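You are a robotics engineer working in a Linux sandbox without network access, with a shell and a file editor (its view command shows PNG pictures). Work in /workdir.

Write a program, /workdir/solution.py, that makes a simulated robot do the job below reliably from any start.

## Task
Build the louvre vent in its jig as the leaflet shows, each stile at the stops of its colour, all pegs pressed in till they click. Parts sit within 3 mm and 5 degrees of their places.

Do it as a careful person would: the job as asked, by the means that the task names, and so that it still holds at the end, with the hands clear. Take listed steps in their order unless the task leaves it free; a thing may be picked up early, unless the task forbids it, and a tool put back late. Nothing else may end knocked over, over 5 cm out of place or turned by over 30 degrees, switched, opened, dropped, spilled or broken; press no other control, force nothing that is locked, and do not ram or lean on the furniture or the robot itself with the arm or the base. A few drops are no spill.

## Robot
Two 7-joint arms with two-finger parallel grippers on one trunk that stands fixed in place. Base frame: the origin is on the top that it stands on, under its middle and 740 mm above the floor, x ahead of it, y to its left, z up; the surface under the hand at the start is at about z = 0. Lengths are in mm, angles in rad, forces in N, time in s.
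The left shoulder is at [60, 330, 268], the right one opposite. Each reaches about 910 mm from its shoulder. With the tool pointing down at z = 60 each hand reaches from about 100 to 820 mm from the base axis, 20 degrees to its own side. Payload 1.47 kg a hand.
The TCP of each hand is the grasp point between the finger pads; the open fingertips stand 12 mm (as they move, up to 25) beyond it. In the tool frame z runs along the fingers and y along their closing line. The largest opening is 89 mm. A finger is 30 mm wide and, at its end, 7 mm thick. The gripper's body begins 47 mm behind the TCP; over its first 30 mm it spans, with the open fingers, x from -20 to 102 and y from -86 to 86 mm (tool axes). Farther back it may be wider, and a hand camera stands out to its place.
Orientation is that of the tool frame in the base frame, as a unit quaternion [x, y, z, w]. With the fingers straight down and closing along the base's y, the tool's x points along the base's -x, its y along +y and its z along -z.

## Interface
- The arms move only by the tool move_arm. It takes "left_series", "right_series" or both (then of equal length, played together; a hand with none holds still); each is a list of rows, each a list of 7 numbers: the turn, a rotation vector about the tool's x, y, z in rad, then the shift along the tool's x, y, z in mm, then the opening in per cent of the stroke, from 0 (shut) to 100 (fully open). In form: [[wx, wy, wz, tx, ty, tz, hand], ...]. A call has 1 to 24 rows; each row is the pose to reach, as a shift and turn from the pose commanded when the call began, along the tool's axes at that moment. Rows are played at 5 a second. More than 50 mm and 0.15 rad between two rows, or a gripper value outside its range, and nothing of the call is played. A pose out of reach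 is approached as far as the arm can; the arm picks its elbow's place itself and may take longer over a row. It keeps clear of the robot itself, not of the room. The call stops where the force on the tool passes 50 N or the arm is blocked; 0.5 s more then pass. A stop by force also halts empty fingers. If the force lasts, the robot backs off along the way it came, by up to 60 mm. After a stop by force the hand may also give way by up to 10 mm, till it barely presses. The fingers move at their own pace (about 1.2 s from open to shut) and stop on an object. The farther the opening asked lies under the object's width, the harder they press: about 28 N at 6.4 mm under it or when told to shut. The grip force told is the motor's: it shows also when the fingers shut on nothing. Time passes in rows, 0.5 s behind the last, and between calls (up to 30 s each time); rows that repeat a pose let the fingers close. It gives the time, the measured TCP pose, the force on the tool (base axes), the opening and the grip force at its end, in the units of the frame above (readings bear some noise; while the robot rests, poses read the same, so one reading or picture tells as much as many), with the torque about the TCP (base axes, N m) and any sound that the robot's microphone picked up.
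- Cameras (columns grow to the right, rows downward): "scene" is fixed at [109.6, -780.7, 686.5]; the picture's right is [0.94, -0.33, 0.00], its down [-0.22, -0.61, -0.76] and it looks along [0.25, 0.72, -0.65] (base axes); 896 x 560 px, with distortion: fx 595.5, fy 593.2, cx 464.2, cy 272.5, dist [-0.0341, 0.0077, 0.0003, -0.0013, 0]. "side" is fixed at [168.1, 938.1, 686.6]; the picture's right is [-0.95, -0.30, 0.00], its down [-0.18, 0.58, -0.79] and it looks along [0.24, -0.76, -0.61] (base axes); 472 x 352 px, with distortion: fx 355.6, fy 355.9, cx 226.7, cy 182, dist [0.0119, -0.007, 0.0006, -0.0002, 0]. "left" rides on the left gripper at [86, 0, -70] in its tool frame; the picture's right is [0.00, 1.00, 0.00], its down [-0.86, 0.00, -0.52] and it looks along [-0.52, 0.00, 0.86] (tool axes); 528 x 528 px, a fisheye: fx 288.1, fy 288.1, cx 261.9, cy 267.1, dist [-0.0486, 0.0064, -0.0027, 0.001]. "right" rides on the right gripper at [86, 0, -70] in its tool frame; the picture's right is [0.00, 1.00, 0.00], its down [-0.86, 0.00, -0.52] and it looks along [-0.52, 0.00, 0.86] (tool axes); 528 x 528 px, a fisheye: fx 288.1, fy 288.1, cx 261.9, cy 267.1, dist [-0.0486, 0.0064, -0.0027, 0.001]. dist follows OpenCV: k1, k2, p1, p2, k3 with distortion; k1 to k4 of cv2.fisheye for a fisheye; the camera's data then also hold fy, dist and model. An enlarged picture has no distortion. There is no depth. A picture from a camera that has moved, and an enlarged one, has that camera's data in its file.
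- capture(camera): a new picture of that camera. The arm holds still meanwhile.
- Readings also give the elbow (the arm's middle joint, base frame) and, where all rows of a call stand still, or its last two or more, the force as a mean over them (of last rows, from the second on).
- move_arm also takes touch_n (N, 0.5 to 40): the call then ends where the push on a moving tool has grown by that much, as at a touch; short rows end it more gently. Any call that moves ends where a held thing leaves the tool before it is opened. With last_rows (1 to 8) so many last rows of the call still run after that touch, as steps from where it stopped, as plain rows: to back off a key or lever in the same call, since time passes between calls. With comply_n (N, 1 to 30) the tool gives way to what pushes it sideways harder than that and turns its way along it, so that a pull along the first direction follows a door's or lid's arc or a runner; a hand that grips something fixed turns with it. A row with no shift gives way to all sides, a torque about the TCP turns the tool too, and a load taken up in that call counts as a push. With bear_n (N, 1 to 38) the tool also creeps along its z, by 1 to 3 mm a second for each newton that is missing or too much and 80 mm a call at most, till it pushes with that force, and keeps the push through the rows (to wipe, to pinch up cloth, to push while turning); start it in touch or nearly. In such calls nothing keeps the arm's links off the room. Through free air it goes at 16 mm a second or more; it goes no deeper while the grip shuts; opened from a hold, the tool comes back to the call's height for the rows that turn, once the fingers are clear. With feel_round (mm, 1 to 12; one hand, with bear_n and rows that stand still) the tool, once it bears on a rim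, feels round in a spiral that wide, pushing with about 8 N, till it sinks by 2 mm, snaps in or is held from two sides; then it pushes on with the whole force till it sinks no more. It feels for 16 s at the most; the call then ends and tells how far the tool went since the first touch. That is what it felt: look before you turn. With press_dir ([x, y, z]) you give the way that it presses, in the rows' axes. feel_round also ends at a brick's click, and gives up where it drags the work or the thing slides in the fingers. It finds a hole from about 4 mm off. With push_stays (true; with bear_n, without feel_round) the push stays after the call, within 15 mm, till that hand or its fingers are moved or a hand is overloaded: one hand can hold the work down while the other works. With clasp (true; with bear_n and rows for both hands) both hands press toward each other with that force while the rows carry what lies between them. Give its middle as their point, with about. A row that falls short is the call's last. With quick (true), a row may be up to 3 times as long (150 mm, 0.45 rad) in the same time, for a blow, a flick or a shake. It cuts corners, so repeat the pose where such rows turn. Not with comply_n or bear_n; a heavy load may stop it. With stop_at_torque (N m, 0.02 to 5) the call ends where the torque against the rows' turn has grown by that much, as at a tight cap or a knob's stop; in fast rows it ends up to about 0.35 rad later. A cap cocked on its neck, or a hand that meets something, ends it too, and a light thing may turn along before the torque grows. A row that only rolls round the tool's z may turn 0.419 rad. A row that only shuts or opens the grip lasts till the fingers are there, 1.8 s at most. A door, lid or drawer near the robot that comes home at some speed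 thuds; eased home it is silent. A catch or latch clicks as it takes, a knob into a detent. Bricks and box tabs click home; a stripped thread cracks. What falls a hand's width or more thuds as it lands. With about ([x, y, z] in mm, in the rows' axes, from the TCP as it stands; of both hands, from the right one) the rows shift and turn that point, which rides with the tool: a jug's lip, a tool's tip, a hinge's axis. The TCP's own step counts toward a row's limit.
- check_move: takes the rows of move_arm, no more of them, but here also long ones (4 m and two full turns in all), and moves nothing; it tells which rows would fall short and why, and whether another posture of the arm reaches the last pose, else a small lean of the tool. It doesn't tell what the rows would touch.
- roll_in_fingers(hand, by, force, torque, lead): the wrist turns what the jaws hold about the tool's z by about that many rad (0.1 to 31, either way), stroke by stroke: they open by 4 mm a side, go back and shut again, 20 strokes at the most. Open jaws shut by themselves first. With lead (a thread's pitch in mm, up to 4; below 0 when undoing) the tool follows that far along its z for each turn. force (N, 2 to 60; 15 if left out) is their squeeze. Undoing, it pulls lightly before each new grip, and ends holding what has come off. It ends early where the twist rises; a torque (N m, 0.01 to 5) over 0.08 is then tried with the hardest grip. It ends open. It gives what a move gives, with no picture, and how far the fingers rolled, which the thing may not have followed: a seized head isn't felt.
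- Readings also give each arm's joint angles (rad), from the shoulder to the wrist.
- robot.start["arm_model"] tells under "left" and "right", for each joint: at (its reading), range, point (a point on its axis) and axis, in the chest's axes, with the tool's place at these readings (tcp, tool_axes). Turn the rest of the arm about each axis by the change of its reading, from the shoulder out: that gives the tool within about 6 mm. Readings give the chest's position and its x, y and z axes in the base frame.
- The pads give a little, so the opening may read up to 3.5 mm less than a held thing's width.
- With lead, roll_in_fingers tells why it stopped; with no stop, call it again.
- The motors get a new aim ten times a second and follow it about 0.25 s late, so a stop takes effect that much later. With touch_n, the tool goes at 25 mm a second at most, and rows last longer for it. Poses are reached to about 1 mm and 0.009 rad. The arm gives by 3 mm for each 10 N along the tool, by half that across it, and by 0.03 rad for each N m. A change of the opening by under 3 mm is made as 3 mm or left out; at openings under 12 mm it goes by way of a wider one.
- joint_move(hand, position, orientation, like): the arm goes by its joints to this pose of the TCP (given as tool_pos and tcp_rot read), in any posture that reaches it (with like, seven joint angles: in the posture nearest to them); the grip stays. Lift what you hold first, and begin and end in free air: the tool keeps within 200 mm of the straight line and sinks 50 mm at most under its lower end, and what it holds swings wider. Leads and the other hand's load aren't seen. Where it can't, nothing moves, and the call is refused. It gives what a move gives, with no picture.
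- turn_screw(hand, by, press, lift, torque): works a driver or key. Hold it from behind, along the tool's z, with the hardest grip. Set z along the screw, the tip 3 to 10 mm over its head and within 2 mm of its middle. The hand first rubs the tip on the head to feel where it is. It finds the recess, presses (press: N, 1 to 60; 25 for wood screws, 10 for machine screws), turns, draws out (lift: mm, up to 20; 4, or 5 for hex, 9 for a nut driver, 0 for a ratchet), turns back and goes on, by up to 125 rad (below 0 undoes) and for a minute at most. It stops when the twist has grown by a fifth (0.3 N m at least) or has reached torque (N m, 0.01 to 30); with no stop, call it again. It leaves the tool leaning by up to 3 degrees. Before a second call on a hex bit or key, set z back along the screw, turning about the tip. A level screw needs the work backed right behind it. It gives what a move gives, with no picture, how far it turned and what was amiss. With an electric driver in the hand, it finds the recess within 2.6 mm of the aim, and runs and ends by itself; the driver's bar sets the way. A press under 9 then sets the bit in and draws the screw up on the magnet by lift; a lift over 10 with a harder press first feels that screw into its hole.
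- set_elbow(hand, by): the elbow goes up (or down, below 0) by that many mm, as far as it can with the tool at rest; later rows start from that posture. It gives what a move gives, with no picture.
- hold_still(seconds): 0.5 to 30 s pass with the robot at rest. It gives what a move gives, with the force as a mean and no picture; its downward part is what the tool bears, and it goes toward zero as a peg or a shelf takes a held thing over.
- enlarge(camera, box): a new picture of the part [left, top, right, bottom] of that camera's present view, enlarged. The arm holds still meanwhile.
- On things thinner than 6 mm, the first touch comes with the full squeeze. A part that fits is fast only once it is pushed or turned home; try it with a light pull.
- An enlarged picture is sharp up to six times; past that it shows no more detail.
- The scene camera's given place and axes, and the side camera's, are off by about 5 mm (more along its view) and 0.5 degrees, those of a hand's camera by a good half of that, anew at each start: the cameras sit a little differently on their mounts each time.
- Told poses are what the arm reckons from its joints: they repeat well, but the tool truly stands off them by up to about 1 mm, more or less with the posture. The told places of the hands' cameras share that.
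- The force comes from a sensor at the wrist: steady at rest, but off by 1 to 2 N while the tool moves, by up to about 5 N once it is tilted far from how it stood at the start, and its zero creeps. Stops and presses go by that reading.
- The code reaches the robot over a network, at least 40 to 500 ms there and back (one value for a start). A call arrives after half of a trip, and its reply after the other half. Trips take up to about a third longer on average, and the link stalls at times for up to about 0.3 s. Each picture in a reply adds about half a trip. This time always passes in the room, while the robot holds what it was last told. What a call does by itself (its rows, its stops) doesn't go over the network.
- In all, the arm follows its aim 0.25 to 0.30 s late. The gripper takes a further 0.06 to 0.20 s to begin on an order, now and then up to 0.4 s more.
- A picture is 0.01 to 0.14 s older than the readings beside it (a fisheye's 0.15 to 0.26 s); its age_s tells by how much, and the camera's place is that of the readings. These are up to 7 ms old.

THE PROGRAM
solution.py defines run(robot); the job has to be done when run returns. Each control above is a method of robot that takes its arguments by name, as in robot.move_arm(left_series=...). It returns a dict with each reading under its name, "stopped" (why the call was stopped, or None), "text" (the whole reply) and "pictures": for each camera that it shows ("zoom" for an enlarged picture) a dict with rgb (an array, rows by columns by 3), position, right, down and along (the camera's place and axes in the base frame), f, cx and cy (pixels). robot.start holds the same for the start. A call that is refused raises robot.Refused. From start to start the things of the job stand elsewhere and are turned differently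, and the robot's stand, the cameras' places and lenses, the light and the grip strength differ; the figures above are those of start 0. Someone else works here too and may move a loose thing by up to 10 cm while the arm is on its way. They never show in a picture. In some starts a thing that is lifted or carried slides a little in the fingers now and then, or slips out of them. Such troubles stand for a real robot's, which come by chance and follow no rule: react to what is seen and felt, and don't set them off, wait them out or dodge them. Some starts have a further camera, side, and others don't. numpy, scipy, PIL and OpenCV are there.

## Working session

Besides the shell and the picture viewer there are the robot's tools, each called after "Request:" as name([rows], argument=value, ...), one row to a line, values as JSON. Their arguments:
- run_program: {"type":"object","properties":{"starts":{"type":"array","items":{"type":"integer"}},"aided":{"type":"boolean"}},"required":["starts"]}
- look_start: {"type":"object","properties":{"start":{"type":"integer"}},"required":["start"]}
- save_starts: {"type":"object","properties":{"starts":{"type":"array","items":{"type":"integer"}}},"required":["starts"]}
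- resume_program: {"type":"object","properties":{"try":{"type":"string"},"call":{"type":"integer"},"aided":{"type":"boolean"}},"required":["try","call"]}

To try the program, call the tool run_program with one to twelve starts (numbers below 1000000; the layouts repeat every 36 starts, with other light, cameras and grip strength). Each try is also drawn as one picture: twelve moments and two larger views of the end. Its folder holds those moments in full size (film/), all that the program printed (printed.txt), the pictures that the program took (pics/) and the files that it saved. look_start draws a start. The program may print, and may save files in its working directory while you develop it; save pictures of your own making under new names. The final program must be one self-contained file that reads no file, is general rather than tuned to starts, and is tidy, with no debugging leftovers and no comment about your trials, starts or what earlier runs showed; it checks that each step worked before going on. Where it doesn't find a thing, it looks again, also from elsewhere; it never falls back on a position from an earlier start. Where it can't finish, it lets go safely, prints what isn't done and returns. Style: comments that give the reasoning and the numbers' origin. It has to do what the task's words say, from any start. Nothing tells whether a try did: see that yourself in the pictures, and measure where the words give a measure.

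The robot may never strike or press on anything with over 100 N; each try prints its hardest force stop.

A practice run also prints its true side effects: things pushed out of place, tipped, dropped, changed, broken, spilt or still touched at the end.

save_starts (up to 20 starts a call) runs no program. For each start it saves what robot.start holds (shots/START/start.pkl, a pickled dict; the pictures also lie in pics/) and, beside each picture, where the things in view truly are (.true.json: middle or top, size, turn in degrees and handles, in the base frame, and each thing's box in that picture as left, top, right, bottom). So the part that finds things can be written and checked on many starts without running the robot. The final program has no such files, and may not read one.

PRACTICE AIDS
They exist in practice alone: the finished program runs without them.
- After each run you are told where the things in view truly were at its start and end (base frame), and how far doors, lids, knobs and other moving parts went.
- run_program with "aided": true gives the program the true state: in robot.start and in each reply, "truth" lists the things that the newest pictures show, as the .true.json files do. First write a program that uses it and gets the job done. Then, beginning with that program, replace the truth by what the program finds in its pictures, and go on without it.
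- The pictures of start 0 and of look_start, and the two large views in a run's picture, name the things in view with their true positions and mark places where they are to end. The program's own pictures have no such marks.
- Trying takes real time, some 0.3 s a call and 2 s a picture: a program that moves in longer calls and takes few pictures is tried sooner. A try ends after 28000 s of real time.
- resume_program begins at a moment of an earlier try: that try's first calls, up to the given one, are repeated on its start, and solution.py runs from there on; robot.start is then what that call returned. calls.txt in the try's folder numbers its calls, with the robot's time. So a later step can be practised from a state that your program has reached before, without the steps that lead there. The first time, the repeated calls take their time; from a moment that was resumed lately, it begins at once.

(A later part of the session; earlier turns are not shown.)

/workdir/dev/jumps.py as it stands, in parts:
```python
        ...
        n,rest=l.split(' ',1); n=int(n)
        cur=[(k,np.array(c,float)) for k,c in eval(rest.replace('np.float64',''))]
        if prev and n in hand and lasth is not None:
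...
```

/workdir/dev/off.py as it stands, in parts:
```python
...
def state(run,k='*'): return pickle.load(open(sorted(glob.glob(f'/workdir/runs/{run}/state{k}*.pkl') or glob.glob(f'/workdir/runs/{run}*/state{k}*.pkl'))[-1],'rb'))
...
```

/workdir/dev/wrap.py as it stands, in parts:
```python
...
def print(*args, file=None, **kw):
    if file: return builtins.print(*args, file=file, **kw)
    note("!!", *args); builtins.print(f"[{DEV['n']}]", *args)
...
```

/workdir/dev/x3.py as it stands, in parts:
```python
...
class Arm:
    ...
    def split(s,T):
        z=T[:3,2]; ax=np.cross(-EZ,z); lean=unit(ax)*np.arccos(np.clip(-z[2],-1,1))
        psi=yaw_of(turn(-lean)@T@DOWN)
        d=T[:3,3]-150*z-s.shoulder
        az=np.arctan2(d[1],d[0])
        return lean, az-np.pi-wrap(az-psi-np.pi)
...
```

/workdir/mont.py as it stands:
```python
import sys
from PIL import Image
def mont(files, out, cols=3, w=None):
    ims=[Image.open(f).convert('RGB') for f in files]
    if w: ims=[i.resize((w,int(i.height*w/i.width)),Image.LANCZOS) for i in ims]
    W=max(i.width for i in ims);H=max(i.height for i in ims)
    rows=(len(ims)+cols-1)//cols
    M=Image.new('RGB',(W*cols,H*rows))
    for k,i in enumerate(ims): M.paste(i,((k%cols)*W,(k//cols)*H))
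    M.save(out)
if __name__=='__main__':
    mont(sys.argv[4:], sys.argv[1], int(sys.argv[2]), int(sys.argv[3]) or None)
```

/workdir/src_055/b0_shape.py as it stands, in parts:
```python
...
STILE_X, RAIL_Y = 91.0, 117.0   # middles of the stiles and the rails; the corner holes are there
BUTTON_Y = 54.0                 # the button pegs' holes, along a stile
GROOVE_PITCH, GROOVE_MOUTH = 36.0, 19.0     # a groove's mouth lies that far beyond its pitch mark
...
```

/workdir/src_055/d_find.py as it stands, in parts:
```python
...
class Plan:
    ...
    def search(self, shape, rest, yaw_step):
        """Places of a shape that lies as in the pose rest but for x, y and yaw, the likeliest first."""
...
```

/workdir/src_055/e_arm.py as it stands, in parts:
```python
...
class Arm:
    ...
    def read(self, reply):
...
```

```bash
cd /workdir && cat > dev/lg.sh <<'E'
#!/bin/bash
awk -v a=$2 -v b=$3 '$1>=a && $1<=b' /workdir/runs/$1/log.txt | grep -v "check_move\|enlarge\|capture" | sed "s/None {.*//; s/(1 is at the shoulder)//; s/{'left_series': /L/; s/{'right_series': /R/; s/move_arm //; s/ [0-9.]*s [0-9.]* / /; s/{'hand': '[a-z]*', 'by': 250}//; s/'position.*}//" | cut -c1-${4:-130}
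E
chmod +x dev/lg.sh; dev/lg.sh 056_start109 1120 1390 | awk 'NR%1==0' | head -70; python3 - <<'E'
import pickle,numpy as np
np.set_printoptions(precision=2,suppress=True)
s=pickle.load(open('/workdir/runs/056_start109/state00_0.pkl','rb'))['start']
for k,v in s['arm_model']['left'].items(): print(k,np.array(v).tolist())
E
```

```text
1126 left L12} [445.2 -42.3 172.3] [-1.2  0.  -0.9] 0.0 [ 3.06 -1.   -1.61  1.8  -1.41  1.79 -0.96] 
1127 set_elbow left  [445.2 -42.3 172.3] [-1.1  0.  -1. ] 0.0 [ 3.06 -1.   -1.61  1.8  -1.41  1.79 -0.96] 
1140 left L12} [445.1 -42.6 172.8] [-1.2 -0.1 -0.9] 0.0 [ 3.06 -1.05 -1.58  1.78 -1.44  1.84 -0.97] 
1141 set_elbow left  [445.3 -42.4 172.7] [-1.2  0.1 -0.9] 0.0 [ 3.06 -1.02 -1.6   1.79 -1.41  1.81 -0.97] 
1154 left L12} [445.2 -42.5 172.6] [-1.3  0.  -0.9] 0.0 [ 3.06 -1.02 -1.6   1.79 -1.41  1.81 -0.97] 
1155 set_elbow left  [445.2 -42.5 172.6] [-1.2 -0.1 -1.1] 0.0 [ 3.06 -1.02 -1.6   1.79 -1.41  1.81 -0.97] 
1186 left L21} [445.2 -42.5 172.6] [-1.2  0.  -1.1] 25.9 [ 3.06 -1.02 -1.6   1.79 -1.41  1.81 -0.97] 
1187 set_elbow left  [445.2 -42.4 172.6] [-1.2 -0.1 -1. ] 25.9 [ 3.06 -1.02 -1.6   1.79 -1.41  1.81 -0.97] 
1200 left L21} [445.2 -42.5 172.6] [-1.3  0.  -1. ] 25.9 [ 3.06 -1.02 -1.6   1.79 -1.41  1.81 -0.97] 
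1201 set_elbow left  [445.2 -42.5 172.6] [-1.1  0.1 -0.9] 25.9 [ 3.06 -1.02 -1.6   1.79 -1.41  1.81 -0.97] 
1214 left L21} [445.2 -42.4 172.6] [-1.1 -0.2 -0.9] 25.9 [ 3.06 -1.02 -1.6   1.79 -1.41  1.81 -0.97] 
1215 set_elbow left  [445.2 -42.5 172.6] [-1.2 -0.2 -0.9] 25.9 [ 3.06 -1.02 -1.6   1.79 -1.41  1.81 -0.97] 
1228 left L12} [445.2 -42.4 172.6] [-1.1  0.  -1.1] 25.9 [ 3.06 -1.02 -1.6   1.79 -1.41  1.81 -0.97] 
1229 set_elbow left  [445.2 -42.4 172.6] [-1.2  0.  -1. ] 25.9 [ 3.06 -1.02 -1.6   1.79 -1.41  1.81 -0.97] 
1242 left L12} [445.2 -42.5 172.6] [-1.1 -0.1 -1.1] 25.9 [ 3.06 -1.02 -1.6   1.79 -1.41  1.81 -0.97] 
1243 set_elbow left  [445.2 -42.5 172.6] [-1.2 -0.1 -1.1] 25.9 [ 3.06 -1.02 -1.6   1.79 -1.41  1.81 -0.97] 
1256 left L12} [445.2 -42.5 172.6] [-1.1 -0.1 -1. ] 25.9 [ 3.06 -1.02 -1.6   1.79 -1.41  1.81 -0.97] 
1257 set_elbow left  [445.2 -42.4 172.6] [-1.2 -0.1 -1. ] 25.9 [ 3.06 -1.02 -1.6   1.79 -1.41  1.81 -0.97] 
1270 left L12} [445.2 -42.5 172.6] [-1.4 -0.1 -1.1] 25.9 [ 3.06 -1.02 -1.6   1.79 -1.41  1.81 -0.97] 
1271 set_elbow left  [445.2 -42.5 172.6] [-1.2  0.  -1. ] 25.9 [ 3.06 -1.02 -1.6   1.79 -1.41  1.81 -0.97] 
1284 left L12} [445.2 -42.5 172.6] [-1.2 -0.1 -1. ] 25.9 [ 3.06 -1.02 -1.6   1.79 -1.41  1.81 -0.97] 
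1285 set_elbow left  [445.2 -42.4 172.6] [-1.2 -0.2 -1. ] 25.9 [ 3.06 -1.02 -1.6   1.79 -1.41  1.81 -0.97] 
1298 left L12} [445.2 -42.4 172.6] [-1.3 -0.2 -1. ] 25.9 [ 3.06 -1.02 -1.6   1.79 -1.41  1.81 -0.97] 
1299 set_elbow left  [445.2 -42.4 172.6] [-1.3 -0.1 -1. ] 25.9 [ 3.06 -1.02 -1.6   1.79 -1.41  1.81 -0.97] 
1300 joint_move right {'hand': 'right',  [ 239.5 -607.4  330.1] [ 0.7 -0.8  0.7] 0.0 [-1.   -0.5   0.01  2.22  0.    1.42 -0.  ] 
1324 right R4} [ 298.3 -468.3  291.3] [ 0.4 -0.5  0.8] 25.9 [-0.85 -0.68  0.24  2.42  0.14  1.45  0.19] 
1325 right R4} [ 357.7 -329.2  250.8] [ 0.2 -0.1  0.4] 25.9 [-0.69 -0.61  0.53  2.42  0.33  1.4   0.42] 
1326 set_elbow right  [ 357.7 -329.3  250.7] [ 0.8 -0.1  0.7] 25.9 [-0.58 -0.58  0.44  2.43  0.28  1.38  0.47] 
1327 right R4} [ 415.5 -191.1  210.5] [ 0.3 -0.1  1. ] 25.9 [-0.48 -0.24  0.73  2.26  0.3   1.22  0.73] 
1328 right R5} [484.4 -62.3 169.7] [ 12.5 -18.4   1.2] 26.2 [-0.37  0.41  0.94  1.88 -0.07  1.13  1.11] 
1329 set_elbow right  [484.1 -61.3 169.8] [ 12.3 -16.7   0.9] 25.9 [-0.37  0.41  0.94  1.88 -0.07  1.13  1.11] 
1330 set_elbow right  [484.1 -61.3 169.8] [ 12.2 -16.6   0.9] 25.9 [-0.37  0.41  0.94  1.88 -0.07  1.13  1.11] 
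1332 right R2} [484.1 -61.3 169.8] [ 12.1 -16.9   0.9] 25.9 [-0.37  0.41  0.94  1.88 -0.07  1.13  1.11] 
1333 set_elbow right  [484.1 -61.3 169.8] [ 12.1 -16.7   1.1] 25.9 [-0.37  0.41  0.94  1.88 -0.07  1.13  1.11] 
1334 set_elbow right  [484.1 -61.3 169.8] [ 11.9 -16.7   0.8] 25.9 [-0.37  0.41  0.94  1.88 -0.07  1.13  1.11] 
1336 right R2} [484.1 -61.2 169.8] [ 12.2 -16.8   0.9] 25.9 [-0.37  0.41  0.94  1.88 -0.07  1.13  1.11] 
1337 set_elbow right  [484.1 -61.2 169.8] [ 12.2 -16.9   0.9] 25.9 [-0.37  0.41  0.94  1.88 -0.07  1.13  1.11] 
1338 set_elbow right  [484.1 -61.2 169.8] [ 12.1 -16.8   0.9] 25.9 [-0.37  0.41  0.94  1.88 -0.07  1.13  1.11] 
1380 right R7} [ 446.4 -135.7  195.6] [ 0.4 -0.6  0.5] 28.7 [-0.59  0.03  0.97  2.1   0.17  1.17  0.92] stopped in row 4 (right ha
1381 right R3} [475.4 -51.5 170.8] [ 1.2 -1.6  0.4] 26.2 [-0.33  0.4   0.94  1.88 -0.1   1.14  1.14] 
1382 set_elbow right  [475.5 -52.2 170.9] [ 1.5 -1.9  1.5] 25.9 [-0.2   0.34  0.78  1.89 -0.02  1.13  1.08] 
1384 right R7} [454.2 -92.3 191.1] [1.  0.  0.7] 25.9 [-0.28  0.17  0.79  1.99  0.04  1.18  1.09] stopped in row 4 (left hand): th
1385 right R2} [475.7 -51.2 171.9] [ 0.5 -0.3  1. ] 25.9 [-0.22  0.33  0.8   1.9  -0.01  1.11  1.06] 
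at [0.68504, -0.29374, -0.25552, 2.09544, -0.07697, 1.3343, -2.68449]
range [[-3.05433, 3.05433], [-2.02458, 2.05949], [-3.05433, 3.05433], [-0.05236, 3.15905], [-3.05433, 3.05433], [-1.65806, 3.10669], [-3.05433, 3.05433]]
point [[60.0, 330.0, 0.0], [60.0, 330.0, 0.0], [-5.7, 383.7, 280.5], [40.4, 363.2, 295.2], [357.8, 213.2, 289.1], [357.8, 213.2, 289.1], [425.8, 179.8, 191.9]]
axis [[0.0, 0.0, -1.0], [0.6327, 0.7744, 0.0], [0.2242, -0.1832, -0.9572], [0.4248, 0.9023, -0.0732], [-0.8714, 0.4295, 0.237], [0.4424, 0.8968, 0.0015], [0.0018, -0.0026, 1.0]]
slides [False, False, False, False, False, False, False]
tcp [425.5, 180.2, 42.1]
tool_axes [[-1.0, 0.0012, 0.0018], [0.0012, 1.0, 0.0026], [-0.0018, 0.0026, -1.0]]
```

```bash
cd /workdir && python3 - <<'E'
import glob,re,numpy as np
np.set_printoptions(precision=2,suppress=True,linewidth=200)
for f in sorted(glob.glob('runs/0[45]*/log.txt')):
    last={}
    for l in open(f):
        p=l.split()
        m=re.search(r's [\d.]+ \[([^\]]*)\] \[([^\]]*)\] ([\d.]+) \[([^\]]*)\]',l)
        if p[1]=='joint_move':
            if 'REFUSED' in l: print('REF',f[5:-8],p[0],last.get('any'))
            else:
                g=float(m.group(3)); b=last.get(p[2])
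                if b is not None and abs(b[0][2])>2.0: print('ok ',f[5:-8],p[0],p[2],g,b[0],np.array(m.group(4).split(),float))
        if m: last[p[2]]=last['any']=(np.array(m.group(4).split(),float),float(m.group(3)))
E
```

```text
ok  040_start72 740 left 22.8 [-3.04  0.78  2.41  2.19 -0.49  1.59  0.52] [-1.02 -0.5   0.02  2.22  0.01  1.43 -0.01]
ok  040_start79 742 left 0.0 [ 1.55  0.57 -2.7   2.21  0.24  1.46 -0.24] [-1.01 -0.51  0.01  2.22  0.01  1.43 -0.  ]
ok  040_start91 1204 right 26.8 [-3.05  0.78  2.41  2.19 -0.48  1.59  0.51] [-1.01 -0.51  0.01  2.22  0.01  1.43 -0.01]
ok  043_start74 739 left 22.8 [-3.04  0.78  2.41  2.19 -0.5   1.59  0.53] [-1.01 -0.51  0.01  2.22  0.    1.43  0.  ]
REF 043_start89 709 (array([ 0.43,  0.17, -1.6 ,  1.74, -2.96, -1.41,  2.94]), 15.5)
ok  051_start32 807 left 22.8 [ 1.53  0.57 -2.69  2.21  0.24  1.46 -0.25] [-0.99 -0.5  -0.    2.21  0.    1.43  0.01]
REF 051_start56 730 (array([ 0.43,  0.18, -1.61,  1.74, -2.96, -1.41,  2.93]), 15.6)
ok  051_start64 705 left 22.8 [-3.06  0.77  2.42  2.19 -0.48  1.58  0.52] [-0.96 -0.51 -0.02  2.22 -0.02  1.42  0.02]
ok  053_start100 668 left 22.8 [-3.05  0.78  2.41  2.19 -0.49  1.59  0.52] [-1.01 -0.5   0.01  2.22  0.    1.43 -0.  ]
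REF 056_start105 959 (array([ 0.42,  0.24, -1.66,  1.75, -2.9 , -1.42,  2.87]), 15.6)
REF 056_start106 732 (array([ 1.55,  0.57, -2.7 ,  2.21,  0.23,  1.46, -0.24]), 16.0)
ok  056_start106 749 left 22.8 [ 2.04  0.51 -3.06  2.22  0.04  1.43 -0.04] [-1.   -0.5   0.    2.22 -0.    1.43 -0.  ]
ok  056_start109 2025 left 25.9 [ 1.57  0.57 -2.72  2.21  0.23  1.46 -0.24] [-0.99 -0.5  -0.01  2.22  0.    1.43  0.01]
REF 056_start114 676 (array([ 1.54,  0.57, -2.7 ,  2.21,  0.24,  1.47, -0.25]), 15.6)
ok  056_start114 688 left 22.8 [ 1.98  0.51 -3.02  2.22  0.06  1.43 -0.07] [-1.   -0.5  -0.    2.22  0.    1.43 -0.01]
ok  056_start115 938 right 22.7 [-3.05  0.78  2.41  2.19 -0.49  1.58  0.51] [-1.   -0.51  0.    2.23  0.    1.42  0.  ]
```

```bash
cd /workdir && python3 - <<'E'
import glob,re,numpy as np
np.set_printoptions(precision=2,suppress=True,linewidth=200)
for f in sorted(glob.glob('runs/05[1236]*/log.txt')):
    out=[];state={}
    steps=[(int(m.group(1)),m.group(2)) for m in re.finditer(r'\[(\d+)\] ===== (\d+)',open(f.replace('log','notes')).read())]
    for l in open(f):
        p=l.split()
        m=re.search(r's [\d.]+ \[([^\]]*)\] \[([^\]]*)\] ([\d.]+) \[([^\]]*)\]',l)
        if m:
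            j=np.array(m.group(4).split(),float)
            bad=abs(j[2])>1.6 or abs(j[0])>2.6 or abs(j[4])>1.6 or j[5]<0
            if bad and not state.get(p[2]): out.append(f"{p[2][0]}{[s for n,s in steps if n<=int(p[0])][-1]}:{p[0]}{'S' if abs(j[2])>1.6 else 'W'}")
            state[p[2]]=bad
    if out: print(f[5:-8],' '.join(out))
E
```

```text
051_start32 l25:750S l25:755S l27:780W l27:788S
051_start34 l23:729S l23:737S l27:839W
051_start56 r23:642W r27:712W
051_start57 l27:697S l29:743S l29:751S l29:763S
051_start58 l23:679S
051_start62 r27:659W
051_start64 l23:676S l25:729W l25:760W
051_start65 r9:382W
052_start14 l25:717W
052_start61 l27:742S
052_start68 l25:731S l25:739S
052_start70 l8:378W l23:849S l23:854S l27:923W
052_start71 l29:914W
053_start100 l23:639S l25:690W l29:776S
053_start92 r23:589W
053_start93 l29:775S
053_start94 l23:658S
053_start97 l27:775S
053_start98 r27:656W
053_start99 r25:701S r25:752S r25:804S r25:912W r25:932W
056_start105 l29:876S
056_start106 l23:711S l25:818W
056_start107 l29:789W l29:811W
056_start109 l4:193W l4:238S l29:987S l29:993S l29:999S
056_start110 l23:697S l25:738W
056_start111 l27:774W
056_start112 l23:1434S l25:1795W
056_start114 l23:656S l23:664S l23:705S
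056_start115 r29:909W
```

```bash
cd /workdir && dev/lg.sh 056_start105 872 902; echo;  dev/lg.sh 053_start98 640 664; echo; dev/lg.sh 052_start14 700 725
```

```text
876 left L14} [454.1 443.4  77.3] [-0.7 -0.9  0.7] 25.6 [ 1.29 -1.12 -1.66  2.89  0.61 -0.82 -1.59] 
877 set_elbow left  [454.7 443.7  77.4] [-0.9 -1.2  0.7] 25.6 [ 1.8  -0.39 -2.44  2.91 -0.49 -0.77 -0.34] 
879 left L4, 'touch_n': 6} [507.4 439.6  28.3] [-1.2 -0.9  0.4] 25.6 [ 2.05 -0.68 -2.52  2.72 -0.24 -0.83 -0.55] 
881 left L1} [507.3 439.5  28.4] [-1.2 -0.8  0.9] 15.6 [ 2.05 -0.68 -2.52  2.72 -0.24 -0.83 -0.55] 
882 left L3} [506.8 439.7  64. ] [-0.9 -1.3  0.6] 15.6 [ 1.97 -0.52 -2.44  2.76 -0.29 -0.74 -0.43] 
892 left L12} [507.3 439.8 170.7] [-1.2 -0.7  0.7] 15.6 [ 2.56 -0.57 -2.82  1.48 -3.08 -1.14  2.84] 
893 left L8} [490.4 317.6 170.6] [-1.1 -0.6  1.1] 15.6 [ 3.01 -0.31 -3.02  1.8  -3.07 -0.91  2.44] 

642 right R14} [ 275.2 -440.9  126.3] [ 1.3 -0.1  0.5] 0.0 [ 0.02 -0.79 -0.55  2.93 -0.46  0.98 -0.64] None
643 set_elbow right  [ 274.5 -441.   125.6] [ 1.1 -0.6  0.2] 0.0 [-0.26 -0.72 -0.24  2.94 -0.2   0.92 -0.84] 
644 right R6, 'touch_n': 3} [ 275.3 -441.   109.2] [ 1.  -0.3  0.3] 0.0 [-0.26 -0.67 -0.26  2.97 -0.21  0.84 -0.84] stopped in row
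645 right R10, 'bear_n': 22, 'comply_n': 1} [ 273.7 -440.8  101.2] [ 1.5 -0.2 12.1] 0.0 [-0.27 -0.65 -0.26  2.98 -0.22  0.81 -0.84
646 right R1} [ 272.1 -438.9  122.6] [ 1.2 -0.3  0.5] 0.0 [-0.26 -0.72 -0.25  2.95 -0.2   0.92 -0.85] None
649 right R4} [ 396.1 -410.9  176.3] [ 1.2 -0.4  0.3] 88.4 [-0.09 -0.36 -0.15  2.55 -0.06  0.95 -0.71] None
650 right R2} [ 426.3 -403.   190.6] [ 1.  -0.3  0.3] 88.4 [-0.07 -0.28 -0.12  2.44 -0.04  0.97 -0.68] None
655 right R7} [ 517.1 -223.5  129.4] [ 1.2 -0.2  0.3] 26.3 [ 0.12  0.15  0.04  2.16  0.22  0.87 -0.51] None
656 right R14} [ 597.1 -159.    72.4] [ 1.5 -0.2  0.5] 26.3 [-0.12  0.42  0.43  2.12  2.4   0.21 -2.77] None
658 right R4, 'touch_n': 6} [ 638.2 -128.2   28.1] [2.4 0.2 2.5] 26.3 [ 0.16  0.61  0.18  1.93  2.44  0.27 -2.75] None
660 right R1} [ 636.7 -126.8   28. ] [-0.5  0.8  4.2] 15.5 [ 0.16  0.61  0.18  1.93  2.44  0.27 -2.75] 
661 right R3} [ 637.6 -129.    61.5] [ 1.6 -0.2  0.5] 15.5 [ 0.13  0.54  0.22  1.95  2.35  0.21 -2.66] None
663 right R24} [ 471.7 -342.2  118.1] [ 1.3 -0.3 -0.1] 15.5 [ 0.18  0.37 -0.35  1.9   0.3   1.43  0.21] None

702 left L14} [275.3 118.3 127.4] [-0.4  0.  -0.4] 0.0 [ 0.46 -0.45  0.33  2.77  0.19  0.82  0.63] None
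703 left L6, 'touch_n': 3} [274.6 117.5 109. ] [-0.5 -0.1 -0.5] 0.0 [ 0.46 -0.4   0.34  2.79  0.19  0.74  0.63] stopped in row 6 (
704 left L10, 'bear_n': 22, 'comply_n': 1} [275.2 117.2 100.1] [-0.5  1.4 20.3] 0.0 [ 0.46 -0.37  0.35  2.8   0.19  0.7   0.63] 
705 left L1} [269.9 122.1 122.3] [-0.7  0.1 -0.8] 0.0 [ 0.47 -0.46  0.33  2.78  0.2   0.81  0.62] None
708 left L4} [241.5  63.9 191.8] [-0.6  0.2 -0.6] 88.4 [ 0.53 -0.51  0.41  2.59  0.23  1.04  0.77] None
713 left L4} [359.7 162.6 155.7] [-0.6  0.  -0.8] 25.6 [ 0.46 -0.38 -0.05  2.66  0.26  0.81 -0.09] None
714 left L5} [479.6 262.1 119.6] [-0.7  0.2 -0.9] 25.6 [ 0.38  0.07 -0.41  2.32  0.59  0.91 -1.09] None
715 left L9} [508.7 286.4  81.8] [-0.7 -0.1 -0.4] 25.6 [ 0.29  0.11 -0.35  2.5   1.49  0.6  -2.26] None
717 left L4, 'touch_n': 6} [536.8 253.3  29.3] [-0.7 -0.2 -0.7] 25.6 [ 0.31  0.35 -0.29  2.37  1.74  0.61 -2.42] None
719 left L1} [536.7 253.5  29.4] [-0.6 -0.3 -0.8] 16.0 [ 0.31  0.35 -0.29  2.37  1.74  0.61 -2.42] 
720 left L3} [537.2 253.5  65. ] [-0.4  0.  -0.8] 16.0 [ 0.33  0.23 -0.29  2.4   1.62  0.58 -2.29] None
722 left L19} [233.7 195.9 103.2] [-0.3  0.  -0.2] 16.0 [ 0.56 -0.36 -0.21  2.79  0.27  1.1  -0.07] None
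723 left L4} [239.6  61.5 101.3] [-0.5  0.  -0.5] 16.0 [ 0.73  0.03 -0.02  2.42  0.46  1.16  0.3 ] None
724 left L6} [296.1  12.5 117.8] [-0.4  0.2 -0.4] 16.0 [ 0.76  0.31 -0.07  2.02  0.44  1.4   0.48] None
```

```bash
cd /workdir && n(){ awk -F'[][]' -v a=$2 -v b=$3 '$2>=a && $2<=b' runs/$1/notes.txt | grep -v "cand\|true-est\|fallen\|still" | sed 's/np.float64//g; s/button peg/bp/g' | cut -c1-150; }; n 056_start113 680 860; echo; n 056_start114 838 975; cat > dev/nt.sh <<'E'
#!/bin/bash
awk -F'[][]' -v a=$2 -v b=$3 '$2>=a && $2<=b' /workdir/runs/$1/notes.txt | grep -v "${4:-cand\|true-est\|fallen\|still}" | sed 's/np.float64//g; s/button peg/bp/g' | cut -c1-150
E
chmod +x dev/nt.sh
```

```text
[681] confirm bp left 0.81 <[-0.2 -0.1  0. ] [ 0.1 -1.2  0.5]>
[686] DROPPED bp <[ 0.1  0.2 68.5] [-167.1   86.5   24.1]>
[687] !! bp: the bp slipped out of the fingers
[697] close [-153.85   30.91    4.63] 0.75
[699] take <[ -0.1 100.3   0.1] [-17.1  -0.   34.5]> ((16.0), (21.0), 1.0, 2)
[703] confirm bp left 0.59 <[-0.5 -1.   0.8] [-0.4  2.5  2. ]>
[705] !! bp: the bp did not come between the fingers
[714] close [-154.91   32.26    5.88] 0.70
[722] take <[-138.    -0.1 -115.5] [-17.1  -0.   34.5]> ((16.0), (21.0), 1.0, 2)
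[729] confirm bp right 0.67 <[-0.7 -0.4 -0. ] [-0.2 -0.  -3. ]>
[731] !! bp: the bp did not come between the fingers
[759] close [-156.02   30.93    5.11] 0.72
[761] take <[137.6  -0.4 115.7] [-29.7   0.2   9.2]> (0, 0, 0, 0)
[765] confirm bp right 0.70 <[-0.7 -0.2 -0. ] [-0.9  0.6 -0.7]>
[767] drag [-1.48 17.94  0.  ] <[0.1 0.1 0.3] [17.8  0.5 -1.9]> [ 0.2 -2.6  4.2]
[768] !! bp: the bp had to be drawn into the open
[778] close [-157.13   45.84    5.67] 0.72
[791] take <[  0.1 100.2  -0.1] [-29.8   0.1   9.3]> (0, 0, 0, 0)
[799] confirm bp left 0.66 <[-0.3 -1.5 -0. ] [-0.1  2.2  1.9]>
[801] drag [-1.81 17.91  0.  ] <[0.1 0.3 0.2] [-15.   -1.3  -0.7]> [ 0.  -3.1  5.4]
[802] !! bp: the bp had to be drawn into the open
[811] close [-159.89   60.43    8.23] 0.65
[813] take <[ 0.  88.7 -0. ] [-27.2   0.    3.6]> (0, 0, 0, 0)
[816] confirm bp left 0.68 <[-0.6 -2.2 -0. ] [0.7 1.2 0.2]>
[818] drag [-1.76 17.91  0.  ] <[ 0.1  0.3 -0.1] [-15.4  -0.2   0.7]> [ 0.6 -3.2  4. ]
[819] !! bp: the bp had to be drawn into the open
[828] close [-159.72   72.26    7.93] 0.66
[830] take <[ 0.  88.8 -0. ] [-27.3   0.    3.6]> (0, 0, 0, 0)
[833] confirm bp left 0.69 <[-0.5 -2.2 -0. ] [0.3 1.8 0.5]>
[835] drag [-1.85 17.9   0.  ] <[-0.   0.3  0.1] [-16.2  -0.2   0.6]> [ 0.8 -3.2  3.7]
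[836] !! bp: the bp had to be drawn into the open
[845] close [-161.76   85.43    7.76] 0.67
[847] take <[ 0.  88.8 -0. ] [-27.3   0.    3.6]> (0, 0, 0, 0)
[850] confirm bp left 0.68 <[-0.5 -2.  -0. ] [0.3 1.7 0.5]>
[852] drag [-1.83 17.91  0.  ] <[0.2 0.4 0. ] [-15.4  -0.9   0.4]> [ 0.4 -3.2  3.7]
[853] !! bp: the bp had to be drawn into the open

[842] DROPPED bp <[ 8.3  4.6 29.9] [ 92.9 -54.2  84.9]>
[843] !! bp: the bp slipped out of the fingers
[853] close [147.88 -71.48   6.11] 0.76
[855] take <[-138.1   -0.1 -115.4] [-23.2  -0.   -0.8]> ((6.6), (11.6), 3, 2)
[858] confirm bp left 0.76 <[ 0.1 -0.2  0. ] [ 0.6 -0.1 -0.4]>
[860] !! bp: the bp did not come between the fingers
[869] close [147.67 -71.79   6.58] 0.74
[878] take <[  0.6 100.   -0.5] [-22.2   0.3   3.9]> ((6.6), (11.6), 3, 2)
[885] confirm bp right 0.66 <[-0.5 -1.7 -0.8] [-0.8  1.  -0.3]>
[887] !! bp: the bp did not come between the fingers
[908] close [147.72 -72.22   7.56] 0.67
[910] take <[  0.  101.2  -0. ] [-30.    0.    9.8]> (0, 0, 0, 0)
[914] confirm bp right 0.66 <[-0.1 -0.9  0. ] [-0.6  1.1 -0.8]>
[916] drag [ 4.31 44.79  0.  ] <[0.1 0.3 0.1] [45.   0.6  8.4]> [ 0.8 -0.7  1.4]
[917] !! bp: the bp had to be drawn into the open
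[926] close [148.25 -70.71   7.24] 0.66
[928] take <[  0.2 101.4  -0.2] [-30.    0.1   9.9]> (0, 0, 0, 0)
[931] confirm bp right 0.66 <[-0.1 -0.5  0. ] [-0.3  0.4 -0.3]>
[933] drag [ 3.29 27.81  0.  ] <[0.1 0.  0.1] [27.5 -0.5  9.1]> [ 0.5 -0.3  1.4]
[934] !! bp: the bp had to be drawn into the open
[943] close [158.18 -69.53   6.32] 0.64
[945] take <[  0.2 101.4  -0.2] [-30.    0.1  10. ]> (0, 0, 0, 0)
[948] confirm bp right 0.67 <[-0.3 -0.6 -0. ] [-1.8  0.8 -0.9]>
[950] drag [-3.   17.75  0.  ] <[ 0.2 -0.2 -0.1] [14.1  0.1  4. ]> [-0.7  0.7  1.1]
[951] !! bp: the bp had to be drawn into the open
[960] close [158.97 -69.27   7.14] 0.64
[962] take <[  0.4 101.3  -0.3] [-30.    0.2   9.9]> (0, 0, 0, 0)
[966] confirm bp right 0.67 <[ 0.1 -0.6 -0. ] [-0.5  0.5 -0.7]>
[968] drag [-3.86 17.58  0.  ] <[ 0.1  0.1 -0.1] [18.6 -0.   5.6]> [-0.9  1.7  2.1]
[969] !! bp: the bp had to be drawn into the open
```

```bash
cd /workdir && dev/lg.sh 056_start113 700 705 170; dev/lg.sh 056_start113 729 731 170; dev/lg.sh 056_start114 856 860 170; dev/lg.sh 056_start114 884 887 170;  dev/lg.sh 056_start114 912 917 170; cd runs; python3 ../mont.py /tmp/a.png 3 500 056_start113/o0697_close.jpg 056_start113/o0703_take.jpg 056_start113/o0729_take.jpg 056_start114/o0853_close.jpg 056_start114/o0858_take.jpg 056_start114/o0914_take.jpg
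```

```text
701 left L13} [207.9  64.7 115.6] [ 0.   0.1 -0.1] 21.2 [ 0.62 -0.43  0.47  2.77  0.27  0.78 -0.78] None
702 left L3} [210.   57.6  93.6] [0.1 0.1 0. ] 21.2 [ 0.58 -0.34  0.53  2.77  0.26  0.68 -0.65] None
704 left L4, 'touch_n': 4} [208.9  58.6  29.5] [-0.3  0.5  1.1] 21.2 [ 0.49 -0.07  0.6   2.8   0.09  0.42 -0.49] stopped in row 4 (left hand): the force on the tool chang
705 left L2} [208.4  57.9  95.9] [ 0.3  0.4 -0.2] 21.2 [ 0.57 -0.34  0.53  2.76  0.27  0.71 -0.64] None
730 right R4, 'touch_n': 4} [209.2  55.5  28.5] [0.4 0.  0.9] 20.8 [ 0.59  0.25  0.58  2.46 -0.3   0.49 -0.21] stopped in row 4 (right hand): the force on the tool change
731 right R2} [210.9  56.1  94.1] [0.1 0.  0.5] 20.8 [ 0.51  0.04  0.69  2.43 -0.04  0.67 -0.4 ] None
857 left L7} [515.5 -32.7  95.5] [-0.3  0.5  1.1] 12.0 [ 1.03  0.56 -0.43  1.72  0.28  0.93 -1.16] None
859 left L4, 'touch_n': 4} [515.  -32.7  31.5] [-0.1  0.6  1.3] 12.0 [ 1.02  0.68 -0.4   1.74  0.34  0.8  -1.21] stopped in row 3 (left hand): the force on the tool chang
860 left L2} [514.3 -32.   96.3] [-0.3  0.7  1.2] 12.0 [ 1.03  0.55 -0.42  1.74  0.28  0.91 -1.17] None
884 right R2} [515.3 -38.5  96.7] [-0.2  0.4 -0.1] 12.0 [ 0.26  0.41  0.34  1.92 -0.18  0.84 -0.79] None
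886 right R4, 'touch_n': 4} [515.8 -37.3  30.5] [0.  0.6 0.3] 12.0 [ 0.3   0.56  0.3   1.9  -0.26  0.75 -0.73] stopped in row 4 (right hand): the force on the tool change
887 right R2} [519.2 -33.8  96.3] [-0.1  0.4 -0.2] 12.0 [ 0.28  0.45  0.34  1.86 -0.21  0.89 -0.77] None
912 right R8} [481.  -28.7 144.9] [-0.2  0.5  0. ] 0.0 [ 0.2   0.27  0.45  1.98 -0.15  0.92 -0.18] None
913 right R7} [516.  -42.5 105.7] [-0.3  0.5 -0.2] 0.0 [ 0.13  0.41  0.48  1.92 -0.25  0.87 -0.74] None
915 right R11, 'touch_n': 3} [517.4 -40.7  33.7] [-0.3  1.2  1.2] 0.0 [ 0.18  0.56  0.41  1.93 -0.35  0.72 -0.67] stopped in row 11 (right hand): the force on the tool ch
916 right R21, 'bear_n': 4} [522.1   3.6  26.9] [ 0.8 -0.7  1.4] 0.0 [ 0.27  0.65  0.41  1.8  -0.36  0.77 -0.61] None
917 right R5} [521.9   4.7  76.5] [-0.5  0.6 -0.2] 0.0 [ 0.25  0.56  0.44  1.78 -0.32  0.87 -0.64] None
```

View /tmp/a.png

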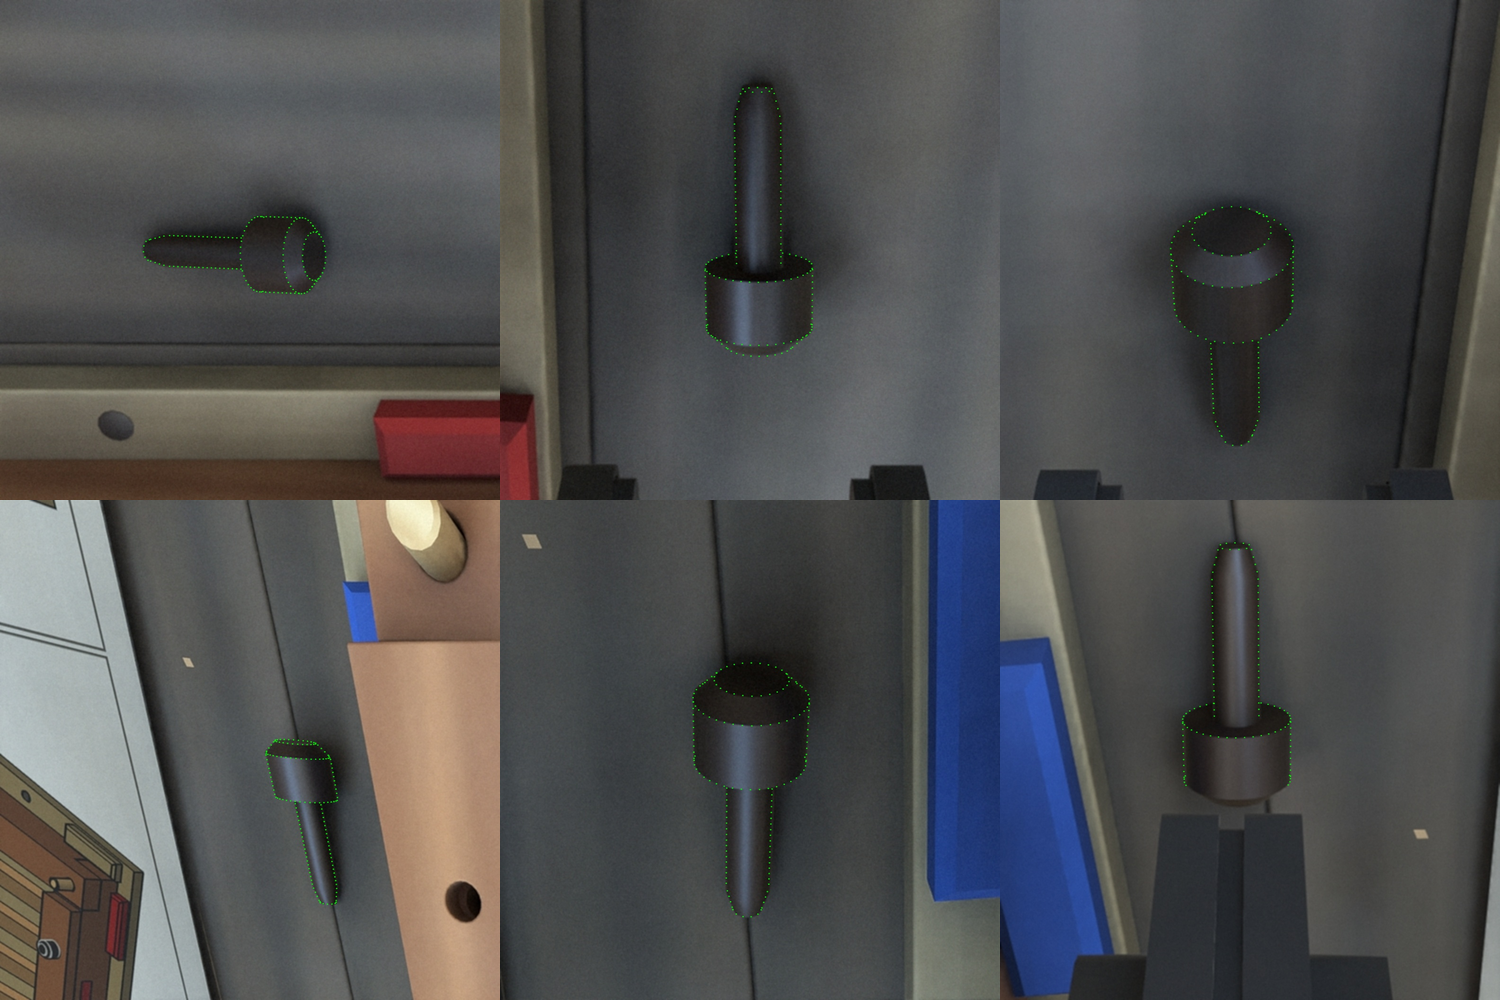

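```bash
cd /workdir && awk '$1==704 || $1==730' runs/056_start113/log.txt | cut -c1-420; awk '$1==859 || $1==886' runs/056_start114/log.txt | cut -c1-420; grep -n "def fingertip" -A42 src/b0_shape.py; grep -n "^JIG\|^PLATE" -A12 src/b0_shape.py | head -60
```

```text
704 move_arm left {'left_series': 4, 'touch_n': 4} 6.8s 850.7 [208.9  58.6  29.5] [-0.3  0.5  1.1] 21.2 [ 0.49 -0.07  0.6   2.8   0.09  0.42 -0.49] stopped in row 4 (left hand): the force on the tool changed by as much as was asked; the commanded pose now lies on the row's line, as far along as the tool got {'stopped in row 4 (left hand)': "the force on the tool changed by as much as was asked; the commanded pose now
730 move_arm right {'right_series': 4, 'touch_n': 4} 5.5s 891.6 [209.2  55.5  28.5] [0.4 0.  0.9] 20.8 [ 0.59  0.25  0.58  2.46 -0.3   0.49 -0.21] stopped in row 4 (right hand): the force on the tool changed by as much as was asked; the commanded pose now lies on the row's line, as far along as the tool got {'stopped in row 4 (right hand)': "the force on the tool changed by as much as was asked; the commanded pose no
859 move_arm left {'left_series': 4, 'touch_n': 4} 6.6s 1463.7 [515.  -32.7  31.5] [-0.1  0.6  1.3] 12.0 [ 1.02  0.68 -0.4   1.74  0.34  0.8  -1.21] stopped in row 3 (left hand): the force on the tool changed by as much as was asked; the commanded pose now lies on the row's line, as far along as the tool got {'stopped in row 3 (left hand)': "the force on the tool changed by as much as was asked; the commanded pose no
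886 move_arm right {'right_series': 4, 'touch_n': 4} 6.6s 1522.1 [515.8 -37.3  30.5] [0.  0.6 0.3] 12.0 [ 0.3   0.56  0.3   1.9  -0.26  0.75 -0.73] stopped in row 4 (right hand): the force on the tool changed by as much as was asked; the commanded pose now lies on the row's line, as far along as the tool got {'stopped in row 4 (right hand)': "the force on the tool changed by as much as was asked; the commanded pose n
321:def fingertip(gap):
322-    """How far the fingertips stand beyond the TCP: they swing on 55 mm links, from 12 when open."""
323-    return np.sqrt(55 ** 2 - (35.5 - (FULL_GAP - gap) / 2) ** 2) - 30
324-
325-
326-def hand_boxes(gap):
327-    """The hand in the tool's frame: fingers (the first four boxes), links, camera, plug, body, wrist."""
328-    tip, half = fingertip(gap), gap / 2
329-    boxes = [box(-15, 15, a * half, a * (half + 7), tip - 38, tip) for a in (-1, 1)]
330-    boxes += [box(-10, 10, a * half, a * (half + 14), tip - 50, tip - 11) for a in (-1, 1)]
331-    boxes += [box(-20, 20, a * half, a * (half + 26), -47, tip - 38) for a in (-1, 1)]
332-    reach = max(half + 42, 58)
333-    boxes += [box(-22, 22, -reach, reach, -77, -46), box(38, 104, -23, 23, -122, -45),
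334-              box(-68, -39, -26, 26, -150, -78)]
335-    # Body and wrist are round: each is two boxes that cross.
336-    return boxes + [box(-x, x, -y, y, z0, z1) for x, y, z0, z1 in (
337-        (42, 30, -160, -68), (29, 57, -160, -68), (52, 32, -300, -160), (32, 52, -300, -160))]
338-
339-
340-def finger_corners(gap):
341-    return np.vstack([lattice(one, 1e4) for one in hand_boxes(gap)[:2]])
158:PLATE = 12.0                    # the plate's thickness
159-FRAME_TOP = PLATE + 40          # the top of stiles and rails in the jig
160-STILE_X, RAIL_Y = 91.0, 117.0   # middles of the stiles and the rails; the corner holes are there
161-BUTTON_Y = 54.0                 # the button pegs' holes, along a stile
162-GROOVE_PITCH, GROOVE_MOUTH = 36.0, 19.0     # a groove's mouth lies that far beyond its pitch mark
163-GROOVE_WIDTH, GROOVE_LENGTH = 8.9, 49.5     # the grooves slant by 45 degrees
164-BLOCK_TOP, BLOCK_FLOOR = 20.0, 8.0          # the peg block's top and the floor of its holes
165-LEAFLET_FOOT = 190.0                        # how far the leaflet's foot plate reaches back
166-BLOCK_HOLES = (-51.0, -17.0, 17.0, 51.0)    # along it; wide ones at y = 18, narrow ones at -18
167-
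168-
169-def make_jig():
170-    jig = Shape("jig")
--
301:JIG, RAIL, BEAD, SLAT, BLOCK = make_jig(), make_rail(), make_bead(), Slat(), make_block()
302-LEAFLET = make_leaflet()
303-RACK = Shape("rack")                        # x along the slats that stand in it
304-RACK.solid(-45, 45, -78, 78, 0, 22)
305-POST = Shape("post")                        # an arm's foot, or the camera's pole between them
306-POST.solid(-62, 62, -45, 45, 0, 340)
307-POST.solid(-45, 45, -62, 62, 0, 340)
308-RED_STILE, BLUE_STILE = make_stile("red", 1), make_stile("blue", -1)
309-CORNER_PEG = Peg("corner peg", [(0, 3.5), (4, 5), (53, 5), (54, 4.2)], [0, 3], "pale")
310-BUTTON_PEG = Peg("button peg", [(0, 2.25), (4.3, 3.3), (26, 3.3), (26, 8), (35.6, 8), (38.4, 5.1)],
311-                 [0, 3, 4, 5], "black")
312-
313-PEG_THROUGH = {CORNER_PEG: 20.0, BUTTON_PEG: 12.0}     # how deep a peg is in when it meets the stile,
```

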